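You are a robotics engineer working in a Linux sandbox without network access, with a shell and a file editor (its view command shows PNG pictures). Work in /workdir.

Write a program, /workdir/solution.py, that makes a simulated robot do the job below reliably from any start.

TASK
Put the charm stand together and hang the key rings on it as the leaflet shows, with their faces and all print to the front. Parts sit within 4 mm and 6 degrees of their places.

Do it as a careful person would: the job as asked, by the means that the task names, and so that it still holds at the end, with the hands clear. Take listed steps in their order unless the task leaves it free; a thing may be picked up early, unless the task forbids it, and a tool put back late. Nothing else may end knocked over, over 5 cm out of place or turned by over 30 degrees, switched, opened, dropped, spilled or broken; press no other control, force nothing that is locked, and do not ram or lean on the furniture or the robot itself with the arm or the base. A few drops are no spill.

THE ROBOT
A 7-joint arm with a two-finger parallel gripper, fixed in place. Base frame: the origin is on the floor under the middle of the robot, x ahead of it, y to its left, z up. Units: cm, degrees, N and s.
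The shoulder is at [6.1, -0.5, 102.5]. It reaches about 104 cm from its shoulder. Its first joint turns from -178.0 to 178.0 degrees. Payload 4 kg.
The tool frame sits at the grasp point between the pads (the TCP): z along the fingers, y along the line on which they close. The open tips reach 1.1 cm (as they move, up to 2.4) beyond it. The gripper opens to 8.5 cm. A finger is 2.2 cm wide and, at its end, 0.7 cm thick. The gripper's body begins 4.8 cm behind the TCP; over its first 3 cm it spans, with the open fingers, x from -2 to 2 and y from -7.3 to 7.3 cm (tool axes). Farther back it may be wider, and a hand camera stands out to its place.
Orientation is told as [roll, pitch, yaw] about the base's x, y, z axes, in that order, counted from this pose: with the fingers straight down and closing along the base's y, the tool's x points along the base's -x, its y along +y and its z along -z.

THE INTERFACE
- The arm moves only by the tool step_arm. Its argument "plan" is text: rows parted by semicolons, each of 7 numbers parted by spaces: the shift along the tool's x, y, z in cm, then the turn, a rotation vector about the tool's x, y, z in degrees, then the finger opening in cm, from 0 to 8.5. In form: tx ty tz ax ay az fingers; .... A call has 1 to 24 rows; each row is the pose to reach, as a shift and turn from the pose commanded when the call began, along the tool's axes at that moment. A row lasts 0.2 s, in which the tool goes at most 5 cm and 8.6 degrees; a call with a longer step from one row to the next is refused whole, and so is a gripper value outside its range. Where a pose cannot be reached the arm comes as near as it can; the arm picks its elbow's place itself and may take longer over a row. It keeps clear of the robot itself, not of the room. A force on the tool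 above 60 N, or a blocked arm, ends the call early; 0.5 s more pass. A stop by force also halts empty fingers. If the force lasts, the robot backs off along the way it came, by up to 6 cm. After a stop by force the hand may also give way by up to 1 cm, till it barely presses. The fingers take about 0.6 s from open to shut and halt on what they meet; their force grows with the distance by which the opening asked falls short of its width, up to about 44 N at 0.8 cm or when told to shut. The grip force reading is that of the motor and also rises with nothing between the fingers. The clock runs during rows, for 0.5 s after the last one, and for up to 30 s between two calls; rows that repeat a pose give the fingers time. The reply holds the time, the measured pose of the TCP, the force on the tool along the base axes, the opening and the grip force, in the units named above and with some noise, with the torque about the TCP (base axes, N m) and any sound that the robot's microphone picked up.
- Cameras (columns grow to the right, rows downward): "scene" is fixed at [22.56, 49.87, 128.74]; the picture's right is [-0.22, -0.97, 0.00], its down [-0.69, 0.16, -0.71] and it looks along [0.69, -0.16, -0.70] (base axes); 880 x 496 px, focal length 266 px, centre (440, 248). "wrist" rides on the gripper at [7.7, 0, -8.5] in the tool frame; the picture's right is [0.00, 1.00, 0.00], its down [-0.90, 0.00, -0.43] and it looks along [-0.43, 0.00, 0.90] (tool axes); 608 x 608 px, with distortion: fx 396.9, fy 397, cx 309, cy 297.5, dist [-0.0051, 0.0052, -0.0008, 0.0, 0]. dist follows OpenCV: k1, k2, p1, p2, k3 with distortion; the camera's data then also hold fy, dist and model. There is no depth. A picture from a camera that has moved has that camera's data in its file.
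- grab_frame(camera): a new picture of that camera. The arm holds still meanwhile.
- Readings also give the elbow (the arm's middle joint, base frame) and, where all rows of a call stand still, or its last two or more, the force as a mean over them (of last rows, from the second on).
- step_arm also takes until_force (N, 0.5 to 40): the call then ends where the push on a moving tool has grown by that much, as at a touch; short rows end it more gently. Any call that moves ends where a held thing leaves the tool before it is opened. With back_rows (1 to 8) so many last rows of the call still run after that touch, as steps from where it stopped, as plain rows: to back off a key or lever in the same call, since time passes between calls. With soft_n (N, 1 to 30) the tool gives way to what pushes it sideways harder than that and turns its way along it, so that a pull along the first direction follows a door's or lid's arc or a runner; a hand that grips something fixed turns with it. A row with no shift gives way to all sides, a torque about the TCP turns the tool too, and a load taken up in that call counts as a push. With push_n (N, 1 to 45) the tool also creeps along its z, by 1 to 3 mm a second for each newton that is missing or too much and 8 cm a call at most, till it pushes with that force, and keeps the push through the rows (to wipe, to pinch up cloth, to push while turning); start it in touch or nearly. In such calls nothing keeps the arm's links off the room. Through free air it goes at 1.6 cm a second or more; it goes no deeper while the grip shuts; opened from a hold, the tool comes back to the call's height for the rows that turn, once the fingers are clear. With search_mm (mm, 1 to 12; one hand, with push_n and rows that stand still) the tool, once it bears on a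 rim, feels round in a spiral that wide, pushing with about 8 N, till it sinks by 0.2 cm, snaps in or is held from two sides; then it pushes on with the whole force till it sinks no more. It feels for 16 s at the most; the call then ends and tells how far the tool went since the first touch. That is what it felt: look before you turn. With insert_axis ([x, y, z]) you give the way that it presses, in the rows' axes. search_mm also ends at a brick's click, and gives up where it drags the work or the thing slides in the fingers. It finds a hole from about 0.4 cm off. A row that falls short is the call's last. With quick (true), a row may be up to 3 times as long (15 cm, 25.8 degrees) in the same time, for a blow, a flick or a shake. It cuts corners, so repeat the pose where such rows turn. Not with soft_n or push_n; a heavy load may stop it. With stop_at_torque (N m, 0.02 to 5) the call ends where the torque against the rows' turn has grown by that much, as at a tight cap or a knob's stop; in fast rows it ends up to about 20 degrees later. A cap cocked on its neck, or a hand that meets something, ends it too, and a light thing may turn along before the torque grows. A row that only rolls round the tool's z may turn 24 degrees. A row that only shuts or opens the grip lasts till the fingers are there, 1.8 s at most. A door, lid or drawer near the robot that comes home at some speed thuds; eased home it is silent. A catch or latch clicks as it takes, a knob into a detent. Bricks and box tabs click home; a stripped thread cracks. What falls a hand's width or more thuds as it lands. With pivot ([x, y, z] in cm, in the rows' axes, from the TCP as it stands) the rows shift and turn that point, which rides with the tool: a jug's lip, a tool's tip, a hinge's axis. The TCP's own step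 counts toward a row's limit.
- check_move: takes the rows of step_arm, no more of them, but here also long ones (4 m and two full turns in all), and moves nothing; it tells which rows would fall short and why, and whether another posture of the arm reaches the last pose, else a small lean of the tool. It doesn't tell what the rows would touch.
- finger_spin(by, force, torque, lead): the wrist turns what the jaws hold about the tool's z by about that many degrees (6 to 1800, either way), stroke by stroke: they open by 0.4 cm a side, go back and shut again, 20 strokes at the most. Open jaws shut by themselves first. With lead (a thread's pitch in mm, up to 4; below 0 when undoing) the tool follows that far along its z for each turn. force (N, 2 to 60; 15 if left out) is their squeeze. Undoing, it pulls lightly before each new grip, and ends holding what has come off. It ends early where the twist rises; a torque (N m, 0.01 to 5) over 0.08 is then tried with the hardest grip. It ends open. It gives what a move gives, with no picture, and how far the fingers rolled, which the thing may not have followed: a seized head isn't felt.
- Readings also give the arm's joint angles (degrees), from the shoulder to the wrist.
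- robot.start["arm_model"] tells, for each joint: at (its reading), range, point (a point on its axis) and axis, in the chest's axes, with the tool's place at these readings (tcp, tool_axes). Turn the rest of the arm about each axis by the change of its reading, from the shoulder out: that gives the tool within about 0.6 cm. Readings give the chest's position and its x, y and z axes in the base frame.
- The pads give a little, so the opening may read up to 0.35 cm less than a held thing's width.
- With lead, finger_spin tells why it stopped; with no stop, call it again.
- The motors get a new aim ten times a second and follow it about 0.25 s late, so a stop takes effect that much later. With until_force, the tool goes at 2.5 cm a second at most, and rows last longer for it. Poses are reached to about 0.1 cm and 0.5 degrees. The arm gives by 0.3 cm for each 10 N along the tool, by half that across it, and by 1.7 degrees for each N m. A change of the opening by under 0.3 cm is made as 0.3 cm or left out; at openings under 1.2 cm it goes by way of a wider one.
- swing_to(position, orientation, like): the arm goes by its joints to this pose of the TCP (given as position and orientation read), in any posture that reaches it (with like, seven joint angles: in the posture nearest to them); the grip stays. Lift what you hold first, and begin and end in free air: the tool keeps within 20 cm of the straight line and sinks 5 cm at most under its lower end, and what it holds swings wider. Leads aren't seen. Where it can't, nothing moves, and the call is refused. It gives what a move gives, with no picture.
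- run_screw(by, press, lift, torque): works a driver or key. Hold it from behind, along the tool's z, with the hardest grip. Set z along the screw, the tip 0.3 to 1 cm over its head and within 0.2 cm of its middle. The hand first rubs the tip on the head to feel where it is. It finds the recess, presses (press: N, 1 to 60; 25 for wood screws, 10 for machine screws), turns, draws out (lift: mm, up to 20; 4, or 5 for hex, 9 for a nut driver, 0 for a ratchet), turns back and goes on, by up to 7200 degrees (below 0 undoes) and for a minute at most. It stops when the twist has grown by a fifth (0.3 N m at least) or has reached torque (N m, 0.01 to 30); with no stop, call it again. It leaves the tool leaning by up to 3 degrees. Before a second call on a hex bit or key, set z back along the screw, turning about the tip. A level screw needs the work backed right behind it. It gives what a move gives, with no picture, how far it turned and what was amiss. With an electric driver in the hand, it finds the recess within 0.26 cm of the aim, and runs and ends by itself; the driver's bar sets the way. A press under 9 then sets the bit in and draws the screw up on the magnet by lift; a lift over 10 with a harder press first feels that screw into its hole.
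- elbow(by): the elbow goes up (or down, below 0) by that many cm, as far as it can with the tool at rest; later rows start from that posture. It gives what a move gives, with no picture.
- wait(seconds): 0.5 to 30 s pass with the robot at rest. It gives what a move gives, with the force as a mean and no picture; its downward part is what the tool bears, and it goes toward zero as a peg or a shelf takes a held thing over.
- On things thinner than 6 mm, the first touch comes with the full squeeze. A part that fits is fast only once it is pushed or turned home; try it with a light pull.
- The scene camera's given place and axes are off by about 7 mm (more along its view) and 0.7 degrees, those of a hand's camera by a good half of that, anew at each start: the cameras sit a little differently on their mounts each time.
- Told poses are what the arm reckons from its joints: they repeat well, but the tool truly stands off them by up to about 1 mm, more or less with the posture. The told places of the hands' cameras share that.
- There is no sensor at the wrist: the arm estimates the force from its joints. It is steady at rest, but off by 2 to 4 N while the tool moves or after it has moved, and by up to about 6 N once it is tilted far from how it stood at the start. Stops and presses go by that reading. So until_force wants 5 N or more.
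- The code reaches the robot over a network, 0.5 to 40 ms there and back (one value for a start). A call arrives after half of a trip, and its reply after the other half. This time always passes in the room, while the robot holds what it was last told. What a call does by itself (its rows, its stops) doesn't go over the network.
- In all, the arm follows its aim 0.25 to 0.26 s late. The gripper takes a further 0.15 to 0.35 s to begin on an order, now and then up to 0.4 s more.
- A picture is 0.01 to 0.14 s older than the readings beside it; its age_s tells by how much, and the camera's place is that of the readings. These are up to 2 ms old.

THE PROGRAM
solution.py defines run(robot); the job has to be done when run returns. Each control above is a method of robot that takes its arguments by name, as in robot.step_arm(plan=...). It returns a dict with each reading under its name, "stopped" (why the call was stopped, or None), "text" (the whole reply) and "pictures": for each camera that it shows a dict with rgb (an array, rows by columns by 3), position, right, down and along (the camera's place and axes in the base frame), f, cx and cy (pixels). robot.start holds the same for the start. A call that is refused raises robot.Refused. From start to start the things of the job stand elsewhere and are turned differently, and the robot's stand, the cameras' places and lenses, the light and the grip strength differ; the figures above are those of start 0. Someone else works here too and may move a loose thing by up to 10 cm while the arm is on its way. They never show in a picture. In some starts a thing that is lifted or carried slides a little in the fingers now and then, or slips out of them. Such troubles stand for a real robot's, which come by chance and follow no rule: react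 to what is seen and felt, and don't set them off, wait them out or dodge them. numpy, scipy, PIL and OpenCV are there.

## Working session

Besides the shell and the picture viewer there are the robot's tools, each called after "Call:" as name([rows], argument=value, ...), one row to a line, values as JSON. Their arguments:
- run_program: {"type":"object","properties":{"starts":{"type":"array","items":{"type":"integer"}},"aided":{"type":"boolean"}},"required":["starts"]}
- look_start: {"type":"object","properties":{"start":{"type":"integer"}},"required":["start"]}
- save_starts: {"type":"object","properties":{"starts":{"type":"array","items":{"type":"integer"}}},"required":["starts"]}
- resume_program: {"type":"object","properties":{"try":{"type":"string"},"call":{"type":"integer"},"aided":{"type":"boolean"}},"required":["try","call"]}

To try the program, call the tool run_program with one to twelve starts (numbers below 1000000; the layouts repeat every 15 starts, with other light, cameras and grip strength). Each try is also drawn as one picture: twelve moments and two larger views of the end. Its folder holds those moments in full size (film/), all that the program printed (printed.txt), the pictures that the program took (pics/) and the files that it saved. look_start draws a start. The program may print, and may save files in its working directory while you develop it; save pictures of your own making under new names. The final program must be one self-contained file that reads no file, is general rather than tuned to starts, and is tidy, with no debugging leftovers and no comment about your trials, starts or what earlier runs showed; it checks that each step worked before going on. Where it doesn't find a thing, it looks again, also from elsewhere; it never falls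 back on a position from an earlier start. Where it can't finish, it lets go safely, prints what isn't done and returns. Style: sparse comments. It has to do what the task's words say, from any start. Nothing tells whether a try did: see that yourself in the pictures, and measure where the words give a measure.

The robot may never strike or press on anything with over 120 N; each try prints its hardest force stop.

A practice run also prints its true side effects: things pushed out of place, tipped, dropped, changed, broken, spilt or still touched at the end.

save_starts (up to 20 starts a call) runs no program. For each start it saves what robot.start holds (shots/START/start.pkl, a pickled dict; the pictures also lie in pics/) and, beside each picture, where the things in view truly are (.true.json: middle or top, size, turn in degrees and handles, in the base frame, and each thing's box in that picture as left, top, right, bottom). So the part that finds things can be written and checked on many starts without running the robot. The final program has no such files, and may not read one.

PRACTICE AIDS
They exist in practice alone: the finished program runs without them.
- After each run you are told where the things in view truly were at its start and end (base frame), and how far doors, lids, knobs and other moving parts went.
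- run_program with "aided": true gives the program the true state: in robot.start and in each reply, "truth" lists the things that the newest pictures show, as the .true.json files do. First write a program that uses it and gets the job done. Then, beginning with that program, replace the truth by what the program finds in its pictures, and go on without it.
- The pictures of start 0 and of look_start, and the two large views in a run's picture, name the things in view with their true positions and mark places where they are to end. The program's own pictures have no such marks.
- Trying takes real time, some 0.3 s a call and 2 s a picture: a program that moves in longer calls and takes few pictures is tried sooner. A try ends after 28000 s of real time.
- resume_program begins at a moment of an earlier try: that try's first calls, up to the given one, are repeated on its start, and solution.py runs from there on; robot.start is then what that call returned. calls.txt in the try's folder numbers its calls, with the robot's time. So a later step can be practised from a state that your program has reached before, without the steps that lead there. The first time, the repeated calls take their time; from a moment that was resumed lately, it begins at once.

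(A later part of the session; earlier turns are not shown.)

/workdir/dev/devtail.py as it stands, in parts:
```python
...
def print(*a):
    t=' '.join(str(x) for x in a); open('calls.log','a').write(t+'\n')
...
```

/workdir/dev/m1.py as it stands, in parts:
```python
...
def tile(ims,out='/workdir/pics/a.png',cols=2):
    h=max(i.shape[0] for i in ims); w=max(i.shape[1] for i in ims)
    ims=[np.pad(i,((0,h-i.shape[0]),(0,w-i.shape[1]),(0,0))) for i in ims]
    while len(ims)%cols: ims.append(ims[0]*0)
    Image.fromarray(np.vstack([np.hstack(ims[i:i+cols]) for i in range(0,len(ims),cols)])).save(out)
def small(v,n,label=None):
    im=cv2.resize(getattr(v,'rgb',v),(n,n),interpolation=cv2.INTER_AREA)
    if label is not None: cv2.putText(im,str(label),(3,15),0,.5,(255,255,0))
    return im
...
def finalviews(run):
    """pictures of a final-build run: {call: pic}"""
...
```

```bash
cd /workdir/dev && cat > t136.py <<'EOF'
D={
272:"61.0 34.3 -23|72.5 32.8;51.9 41.4;62.1 36.8;60.5 33.1;63.6 40.4;58.6 28.2;53.2 31.7;64.7 26.9|62.6 31.8 -22;67.2 29.8 -23;53.4 35.6 -24;58.0 33.7 -22;54.9 39.2 -24;59.6 37.2 -25;64.2 35.4 -22",
273:"54.9 33.7 -17|66.5 33.4;45.0 39.8;55.6 36.3;54.5 32.5;56.8 40.1;52.9 27.4;47.4 30.3;59.3 26.7|47.1 34.2 -14;61.6 29.9 -17;56.8 31.2 -20;51.9 32.8 -16;57.8 35.2 -18;62.6 33.7 -20;48.3 38.1 -18",
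274:"66.5 32.7 -19|78.1 31.8;56.9 39.2;67.4 35.2;66.0 31.5;68.6 38.9;64.3 26.4;58.8 29.5;70.5 25.5|68.2 30.3 -19;72.9 28.6 -19;58.9 33.5 -19;63.6 31.8 -19;60.0 37.3 -22;64.7 35.6 -23;69.5 34.1 -19",
275:"63.7 38.6 -14|75.3 38.8;53.6 44.2;64.3 41.2;63.4 37.3;65.3 45.0;62.1 32.2;56.3 34.8;68.5 31.8|55.9 38.8 -14;60.8 37.6 -14;65.7 36.3 -14;70.4 35.0 -14;66.6 40.3 -14;61.7 41.4 -14;57.0 42.5 -17",
276:"69.6 33.7 -12|81.2 34.3;59.3 38.9;70.2 36.3;69.4 32.4;71.0 40.2;68.4 27.2;62.4 29.6;74.7 27.1|61.9 33.5 -14;66.8 32.5 -12;71.7 31.5 -11;76.6 30.4 -12;72.5 35.4 -12;77.4 34.4 -13;62.7 37.4 -13",
277:"66.7 36.3 -14|78.4 36.5;56.6 41.9;67.4 38.9;66.4 35.0;68.3 42.7;65.2 29.8;59.3 32.5;71.5 29.4|59.0 36.4 -15;63.9 35.2 -14;68.7 34.0 -14;73.7 32.8 -14;69.6 37.9 -14;64.9 39.1 -17;59.9 40.2 -17",
278:"62.7 32.8 -25|74.1 30.7;53.9 40.3;63.8 35.2;62.1 31.6;65.5 38.8;59.9 26.8;54.7 30.5;66.0 25.2|64.2 30.2 -26;68.7 28.0 -26;55.2 34.5 -25;59.7 32.2 -28;56.8 38.1 -26;61.4 36.0 -25;65.9 33.9 -26",
279:"56.3 39.0 -3|67.6 41.5;45.3 42.6;56.4 41.8;56.2 37.8;56.6 45.7;56.0 32.4;49.8 33.9;62.2 33.3|48.6 37.6 -5;53.6 37.5 -4;58.6 37.3 -3;63.6 36.9 -1;58.8 41.4 -4;64.0 41.0 -2;48.9 41.7 -4",
280:"64.5 39.2 -11|76.0 40.0;54.1 44.3;65.0 41.8;64.2 37.9;65.7 45.7;63.3 32.8;57.3 35.1;69.6 32.7|66.6 37.0 -11;71.4 36.0 -11;56.7 38.9 -11;61.6 38.0 -11;57.5 42.8 -12;62.4 41.9 -11;67.3 41.0 -14",
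281:"65.5 37.9 -15|77.1 37.9;55.5 43.7;66.2 40.5;65.2 36.7;67.2 44.3;63.9 31.5;58.1 34.3;70.2 31.1|57.7 38.1 -18;62.6 36.9 -17;67.6 35.7 -14;72.3 34.2 -15;58.8 42.0 -15;63.6 40.8 -17;68.5 39.6 -16",
282:"61.3 39.9 -19|72.9 39.2;51.6 46.3;62.2 42.4;60.9 38.7;63.4 46.2;59.3 33.6;53.6 36.7;65.6 32.7|63.2 37.3 -18;58.4 38.9 -21;53.7 40.5 -21;67.9 35.7 -17;64.4 41.2 -18;59.6 42.8 -21;54.9 44.4 -19",
283:"65.5 26.3 -33|76.6 22.8;57.7 34.9;66.9 28.6;64.8 25.2;69.0 31.9;61.9 20.8;57.3 25.1;67.7 18.4|66.7 23.5 -32;70.8 20.8 -31;58.3 28.9 -32;62.4 26.3 -33;68.9 27.0 -32;64.6 29.7 -33;60.5 32.3 -33",
}
if __name__=='__main__':
    import t123,t124
    t123.go(D); t124.go('061',D)
EOF
time python3 t136.py; cat m1.py | head -60; ls ../runs | tail -15
```

```text
272 parts 0.14 rings [0.06 0.1  0.06 0.05 0.16 0.21 0.09] yaw 2.3
273 parts 0.12 rings [0.14 0.06 0.19 0.13 0.16 0.18 0.08] yaw 3.4
274 parts 0.17 rings [0.11 0.14 0.1  0.15 0.2  0.24 0.13] yaw 3.8
275 parts 0.12 rings [0.12 0.07 0.08 0.24 0.1  0.15 0.17] yaw 3.0
276 parts 0.17 rings [0.11 0.08 0.05 0.12 0.07 0.04 0.13] yaw 2.1
277 parts 0.13 rings [0.08 0.08 0.08 0.14 0.11 0.09 0.18] yaw 3.1
278 parts 0.09 rings [0.05 0.09 0.01 0.17 0.13 0.05 0.09] yaw 2.6
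279 parts 0.16 rings [0.16 0.13 0.15 0.13 0.23 0.1  0.02] yaw 2.2
280 parts 0.12 rings [0.09 0.18 0.16 0.13 0.16 0.12 0.1 ] yaw 2.9
281 parts 0.18 rings [0.18 0.06 0.13 0.14 0.11 0.09 0.1 ] yaw 3.0
282 parts 0.16 rings [0.23 0.21 0.19 0.24 0.12 0.12 0.08] yaw 2.6
283 parts 0.12 rings [0.05 0.13 0.04 0.11 0.09 0.1  0.06] yaw 1.6
272 ['0.23cm 3.0deg fit 0.85', '0.21cm 3.8deg fit 0.84']
273 ['0.18cm 3.5deg fit 0.90', '0.16cm 3.3deg fit 0.89']
274 ['0.22cm 4.1deg fit 0.86', '0.13cm 2.5deg fit 0.90']
275 ['0.15cm 2.0deg fit 0.86', '0.07cm 1.3deg fit 0.86']
276 ['0.14cm 3.2deg fit 0.89', '0.09cm 2.1deg fit 0.90']
277 ['0.10cm 3.7deg fit 0.83', '0.09cm 2.3deg fit 0.84']
278 ['0.09cm 1.2deg fit 0.87', '0.12cm 2.4deg fit 0.88']
279 ['0.12cm 2.2deg fit 0.87', '0.10cm 2.5deg fit 0.86']
280 ['0.11cm 1.2deg fit 0.83', '0.13cm 2.5deg fit 0.82']
281 ['0.13cm 2.1deg fit 0.90', '0.09cm 2.4deg fit 0.90']
282 ['0.21cm 3.3deg fit 0.82', '0.07cm 0.8deg fit 0.82']
283 ['0.10cm 2.8deg fit 0.83', '0.14cm 2.6deg fit 0.86']
import sys,pickle,glob,json,time
sys.path.insert(0,"/workdir/dev")
debug=lambda *a,**k: None
for _f in sorted(glob.glob('/workdir/dev/src/*.py'),key=lambda f:f.split('/')[-1].replace('2_','z').replace('3_','zz')): exec(compile(open(_f).read(),_f,'exec'))
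np.set_printoptions(suppress=True,linewidth=200)
from PIL import Image
def load(run,i,mount=None): return View(pickle.load(open(f'/workdir/runs/{run}/v{i}.pkl','rb'))['pictures']['wrist'],np.eye(4),8.5,mount)
def edge_offsets(items,shape,reach=2.5):
    rows={}
    for v,T,others in items:
        i,found,n,w,_=find_edges(v,shape,T,reach,others)
        if not len(i): continue
        f=lambda d:((v.project(carry(T,shape.P[i]+d))-found)*n).sum(1)
        r=f(0); J=np.stack([(f(e*1e-3)-r)*1e3 for e in np.eye(3)],1)
        for k,e in enumerate(shape.edge[i]): rows.setdefault(e,[]).append((*J[k],r[k],w[k]))
    for e in sorted(rows):
        a=np.array(rows[e]); J,r,w0=a[:,:3],a[:,3],a[:,4]; d=np.zeros(3)
        if w0.sum()<3: continue
        for s in (2,1,.7,.5,.5):
            w=w0/(1+((r+J@d)/s)**2)**2; H=J.T@(J*w[:,None])+np.eye(3)*30; d=-np.linalg.solve(H,J.T@(w*r))
        P=shape.P[shape.edge==e]; sd=np.sqrt(np.diag(np.linalg.inv(H)))
        print(e,'mid',P.mean(0).round(2),'dir',shape.T[shape.edge==e][0].round(1),'->',(P.mean(0)+d).round(3),'sd',sd.round(2),int(w.sum()))
def draw(v,items,scale=2,crop=None,found=False):
    im=cv2.resize(v.rgb,None,fx=scale,fy=scale,interpolation=cv2.INTER_CUBIC)
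    for shape,T,*o in items:
        i,fo,n,w,_=find_edges(v,shape,T,2.5,o[0] if o else ())
        uv=v.project(carry(T,shape.P[i]))
        for p,q,ww in zip(uv,fo,w):
            p=(p+.5)*scale-.5
            cv2.circle(im,(int(round(p[0])),int(round(p[1]))),1 if scale>1.4 else 0,(0,255,0) if ww>0 else (255,0,255),-1)
    if crop is not None:
        uv=np.concatenate([v.project(carry(T,s.P)) for s,T,*o in items]); lo=np.clip(uv.min(0)-crop,0,607)*scale; hi=np.clip(uv.max(0)+crop,0,608)*scale
        im=im[int(lo[1]):int(hi[1]),int(lo[0]):int(hi[0])]
    return im
def tile(ims,out='/workdir/pics/a.png',cols=2):
    h=max(i.shape[0] for i in ims); w=max(i.shape[1] for i in ims)
    ims=[np.pad(i,((0,h-i.shape[0]),(0,w-i.shape[1]),(0,0))) for i in ims]
    while len(ims)%cols: ims.append(ims[0]*0)
    Image.fromarray(np.vstack([np.hstack(ims[i:i+cols]) for i in range(0,len(ims),cols)])).save(out)
def small(v,n,label=None):
    im=cv2.resize(getattr(v,'rgb',v),(n,n),interpolation=cv2.INTER_AREA)
    if label is not None: cv2.putText(im,str(label),(3,15),0,.5,(255,255,0))
    return im
def getlog(run): return pickle.load(open(glob.glob(f'/workdir/runs/{run}*/log.pkl')[0],'rb'))
def logviews(run,mount=None,lens=None):
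    L=getlog(run); out={}; last=L[0][2]
    for i,(n,k,r) in enumerate(L):
        if n=='grab_frame' and k['camera']=='wrist':
            v=View(r['pictures']['wrist'],tool_frame(last),last['width'],mount); v.truth=r.get('truth'); out[i]=v
            if lens is not None: v.tool=v.cam@inv(lens); v.remount(mount)
        elif 'position' in r: last=r
    return out
class Dummy:
    def __init__(s,run): s.start=getlog(run)[0][2]
def getjob(run,name):
    j=Job(Dummy(run)); d={}; src=open('/workdir/dev/devtail.py').read(); exec(src[src.index('def restore'):],globals())
    restore(j,pickle.load(open(glob.glob(f'/workdir/runs/{run}*/{name}.pkl')[0],'rb')))
    return j,logviews(run,j.arm.mount,j.arm.lens)
RUNS={0:'005_start0',1:'005_start1/.',14:'007_start14',**{i:f'006_start{i}' for i in range(2,14)}}
RUNS[1]='005_start1'
058_start261
059_start261
060_start261
061_start272
061_start273
061_start274
061_start275
061_start276
061_start277
061_start278
061_start279
061_start280
061_start281
061_start282
061_start283
real	0m54.082s
user	0m52.791s
sys	0m0.552s
```

```bash
cd /workdir/runs && for s in 275 279 280 282; do echo "== $s"; ls 061_start$s | head; cat 061_start$s/printed.txt; done
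```

```text
== 275
calls.txt
film
film.png
pics
printed.txt
solution.py
Trouble: the green dish was not gripped.
The stand is built and the key rings are hung.
== 279
calls.txt
film
film.png
pics
printed.txt
solution.py
Trouble: the load slipped out of the fingers.
The stand is built and the key rings are hung.
== 280
calls.txt
film
film.png
pics
printed.txt
solution.py
Trouble: the base is not where it was.
The stand is built and the key rings are hung.
== 282
calls.txt
film
film.png
pics
printed.txt
solution.py
Trouble: the pink dish was not gripped.
The stand is built and the key rings are hung.
```

View /workdir/pics/a.png

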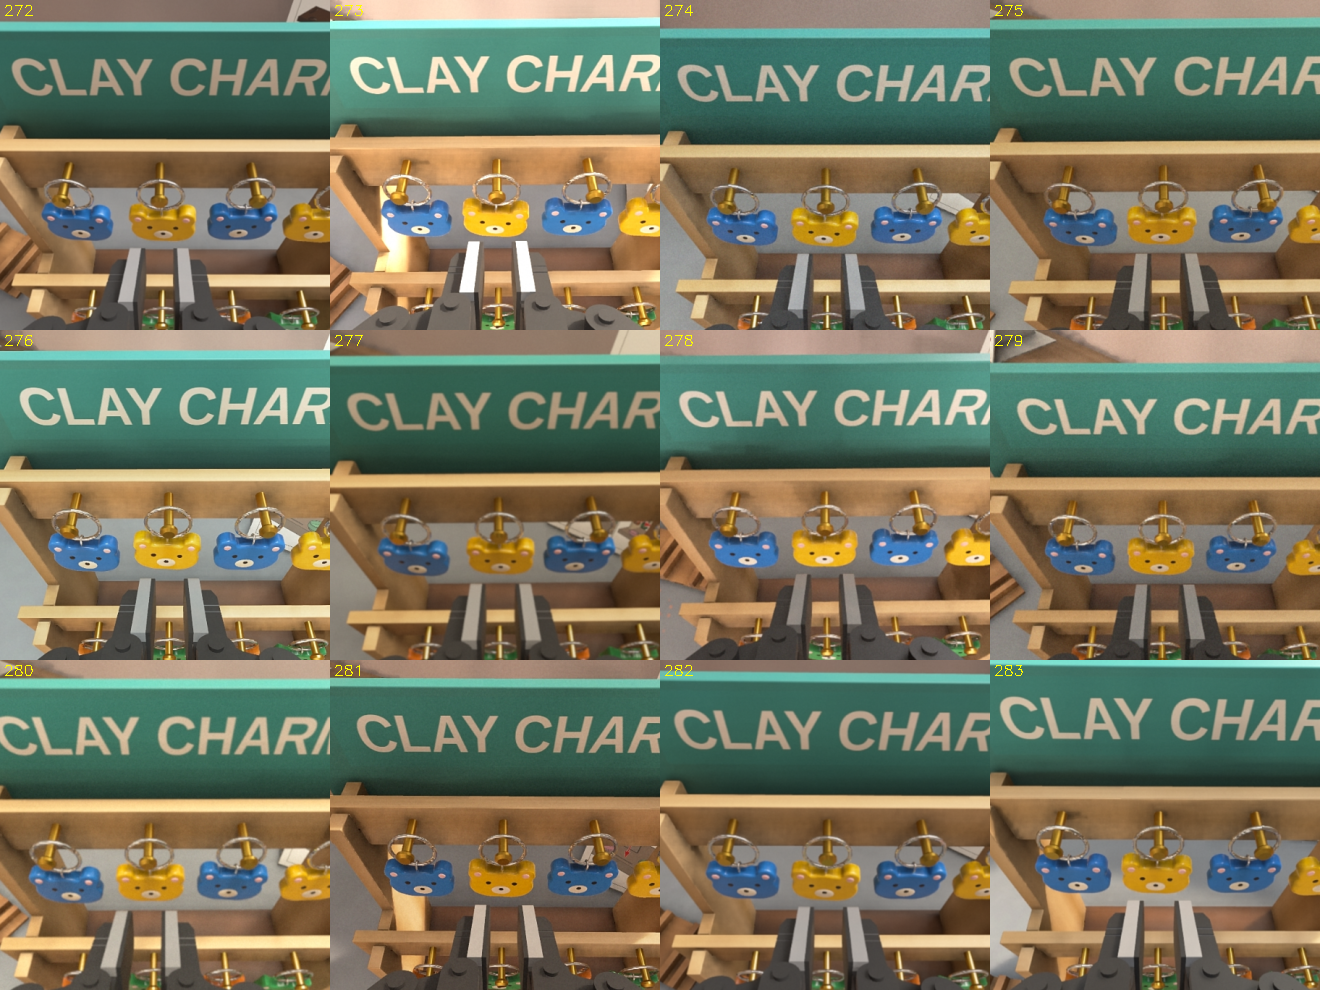

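```bash
cd /workdir/runs && for s in 275 279 280 282; do echo "== $s"; wc -l 061_start$s/calls.txt; done; grep -n -i -E "stop|left|slip" 061_start279/calls.txt | head -40; head -30 061_start279/calls.txt | cut -c1-200; grep -n "def finalviews" -A22 ../dev/m1.py
```

```text
== 275
516 061_start275/calls.txt
== 279
534 061_start279/calls.txt
== 280
542 061_start280/calls.txt
== 282
508 061_start282/calls.txt
1 1.8 s step_arm
2 9.6 s swing_to
3 9.7 s check_move
4 12.4 s step_arm
5 12.4 s grab_frame
6 12.5 s check_move
7 15.1 s step_arm
8 15.1 s grab_frame
9 15.2 s check_move
10 18.1 s step_arm
11 18.2 s grab_frame
12 18.2 s check_move
13 21.0 s step_arm
14 21.0 s grab_frame
15 21.1 s check_move
16 23.6 s step_arm
17 23.7 s grab_frame
18 39.1 s grab_frame
19 57.3 s check_move
20 57.5 s check_move
21 61.1 s step_arm
22 61.2 s grab_frame
23 65.0 s step_arm
24 66.6 s step_arm
25 69.0 s step_arm
26 69.1 s grab_frame
27 70.1 s check_move
28 73.1 s step_arm
29 73.1 s grab_frame
30 76.1 s step_arm
116:def finalviews(run):
117-    """pictures of a final-build run: {call: pic}"""
118-    d='/workdir/runs/'+run
119-    calls=[int(l.split()[0]) for l in open(d+'/calls.txt') if 'grab_frame' in l]
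120-    fs=sorted(glob.glob(d+'/pics/*_wrist.png'),key=lambda f:int(f.split('/')[-1].split('_')[0]))[1:]
121-    assert len(fs)==len(calls),(len(fs),len(calls))
122-    out={}
123-    for c,f in zip(calls,fs):
124-        p=json.load(open(f[:-3]+'json')); p['rgb']=np.array(Image.open(f).convert('RGB')); out[c]=p
125-    return out
126-def mkview(p,width,mount=None,lens=None):
127-    v=View(p,np.eye(4),width,mount); v.tool=v.cam@inv(lens) if lens is not None else v.told@inv(LENS); v.remount(v.mount); return v
```

```bash
cd /workdir/dev && cat > t137.py <<'EOF'
from m1 import *
s=sys.argv[1]; lo,hi=int(sys.argv[2]),int(sys.argv[3]); n=int(sys.argv[4])
P=finalviews('061_start'+s)
cs=[c for c in sorted(P) if lo<=c<=hi]
tile([small(P[c]['rgb'],n,c) for c in cs],out=f'/workdir/pics/s{s}.png',cols=1400//n)
EOF
python3 t137.py 279 20 300 140; python3 t137.py 280 1 75 200; python3 t137.py 275 130 215 200; python3 t137.py 282 130 215 200
```

```text
(no output)
```

View /workdir/pics/s279.png

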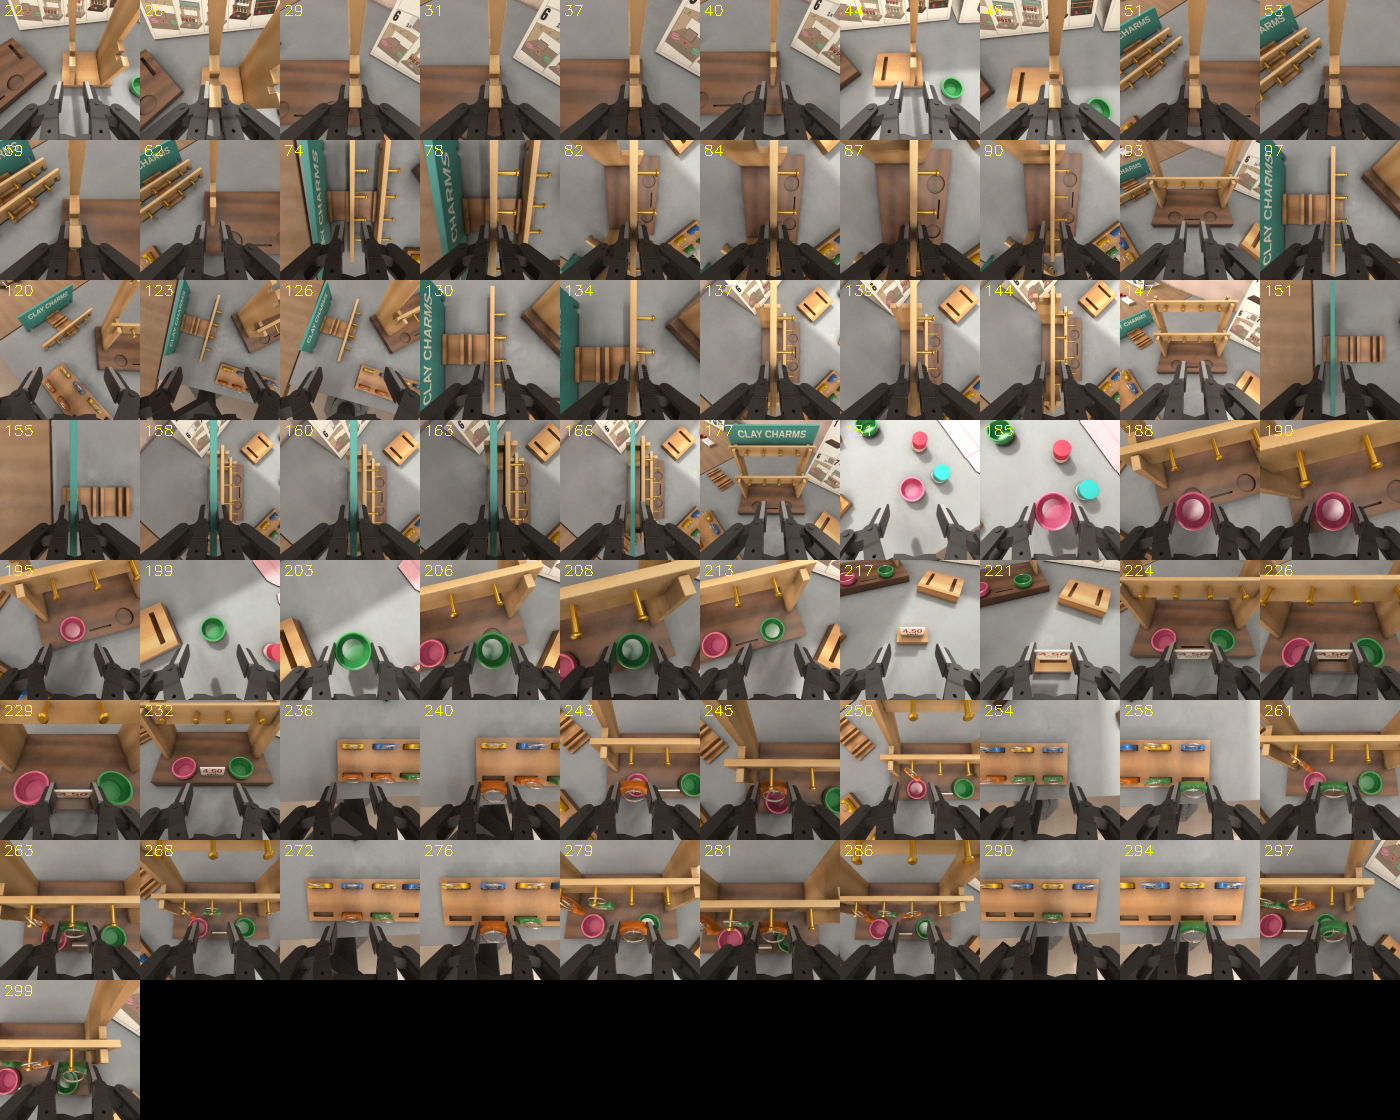

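View /workdir/pics/s280.png

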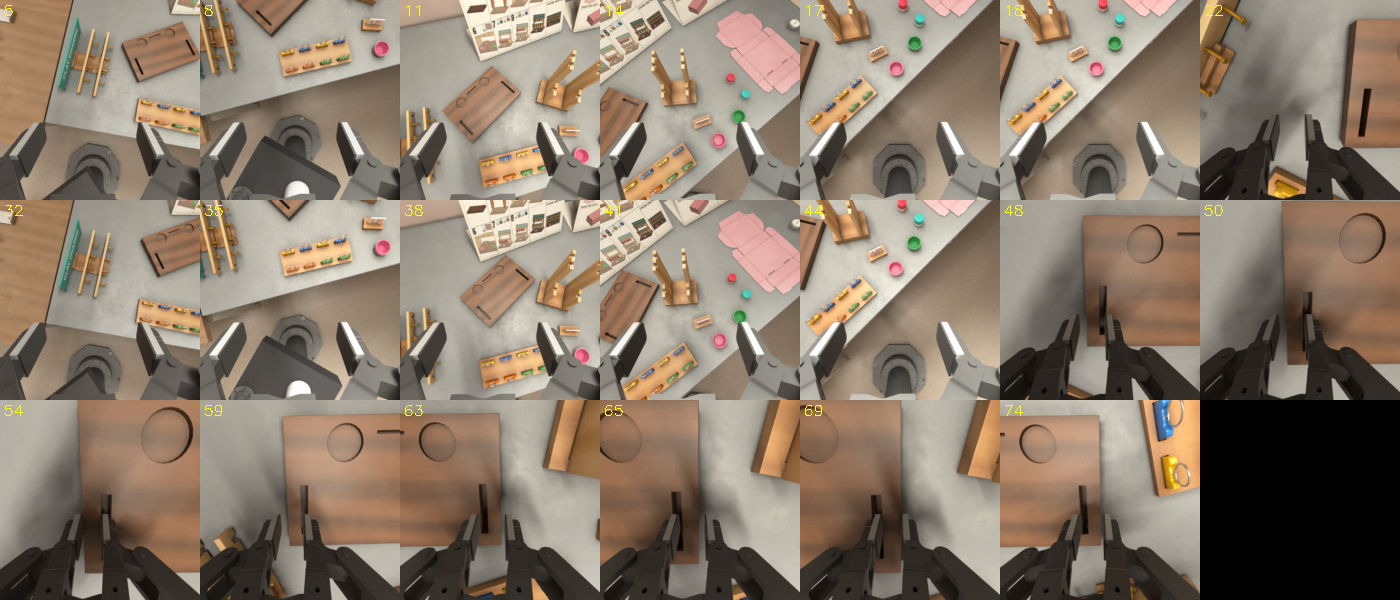

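View /workdir/pics/s275.png

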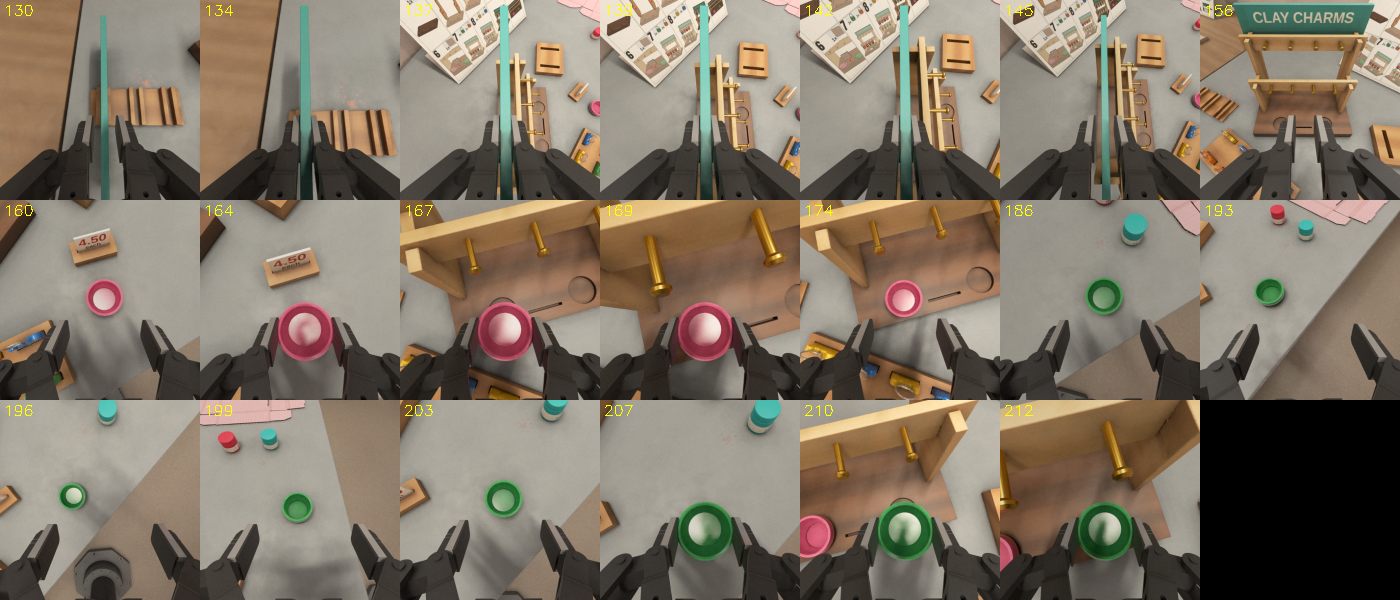

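View /workdir/pics/s282.png

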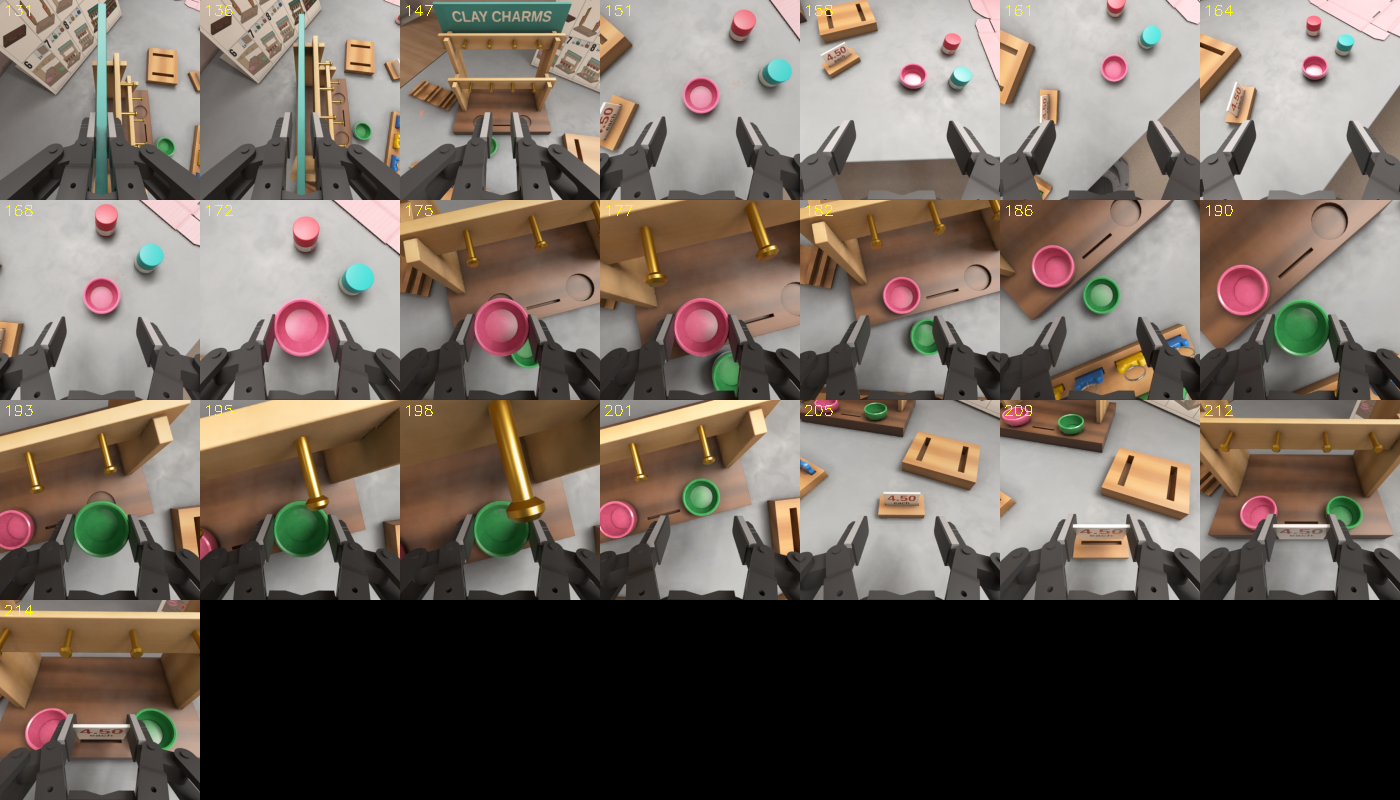

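```bash
cd /workdir/dev && cat > t138.py <<'EOF'
from m1 import *
def blob(p,hue):
    hsv=cv2.cvtColor(p['rgb'],cv2.COLOR_RGB2HSV).astype(int)
    m=((np.abs((hsv[...,0]-hue+90)%180-90)<9)&(hsv[...,1]>90)).astype(np.uint8)
    n,l,st,c=cv2.connectedComponentsWithStats(m)
    k=min((i for i in range(1,n) if st[i,4]>1500),key=lambda i:np.hypot(*(c[i]-300)))
    u,v=st[k,0]+st[k,2]/2,st[k,1]+st[k,3]/2
    d=np.array(p['along'])+np.array(p['right'])*(u-p['cx'])/p['f']+np.array(p['down'])*(v-p['cy'])/p['f']
    return np.array(p['position']),d
for s,hue,a,b in (('275',65,186,203),('282',170,151,168)):
    P=finalviews('061_start'+s)
    (o1,d1),(o2,d2)=blob(P[a],hue),blob(P[b],hue)
    z=min(o1[2],o2[2])-17
    print(s,'camera heights',o1[2].round(1),o2[2].round(1),'shift',((o2+d2*(z-o2[2])/d2[2])-(o1+d1*(z-o1[2])/d1[2])).round(1))
EOF
python3 t138.py; cd /workdir; cmp solution.py runs/061_start283/solution.py && echo "same as tried"; wc -l solution.py; grep -n -E "open\(|pickle|truth|debug|imwrite|\.save\(" solution.py; grep -n "^import\|^from" solution.py; python3 -c "import solution; print(solution.run)"; rm -rf __pycache__
```

```text
275 camera heights 94.1 94.0 shift [-4.1  6.7  0. ]
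282 camera heights 94.2 94.0 shift [ 0.4 -2.6  0. ]
same as tried
2339 solution.py
1373:    def room_to_open(self, site, solids):
1920:                    merit = way.merit(min(room, way.room_to_set(site.T, solids), way.room_to_open(site.T, solids)))
2:import contextlib
3:import copy
4:import itertools
6:import cv2
7:import numpy as np
8:from scipy import fft, ndimage, sparse
9:from scipy.sparse.csgraph import dijkstra
10:from scipy.spatial import ConvexHull, KDTree
11:from scipy.spatial.transform import Rotation
<function run at 0x7f05352aaa20>
```

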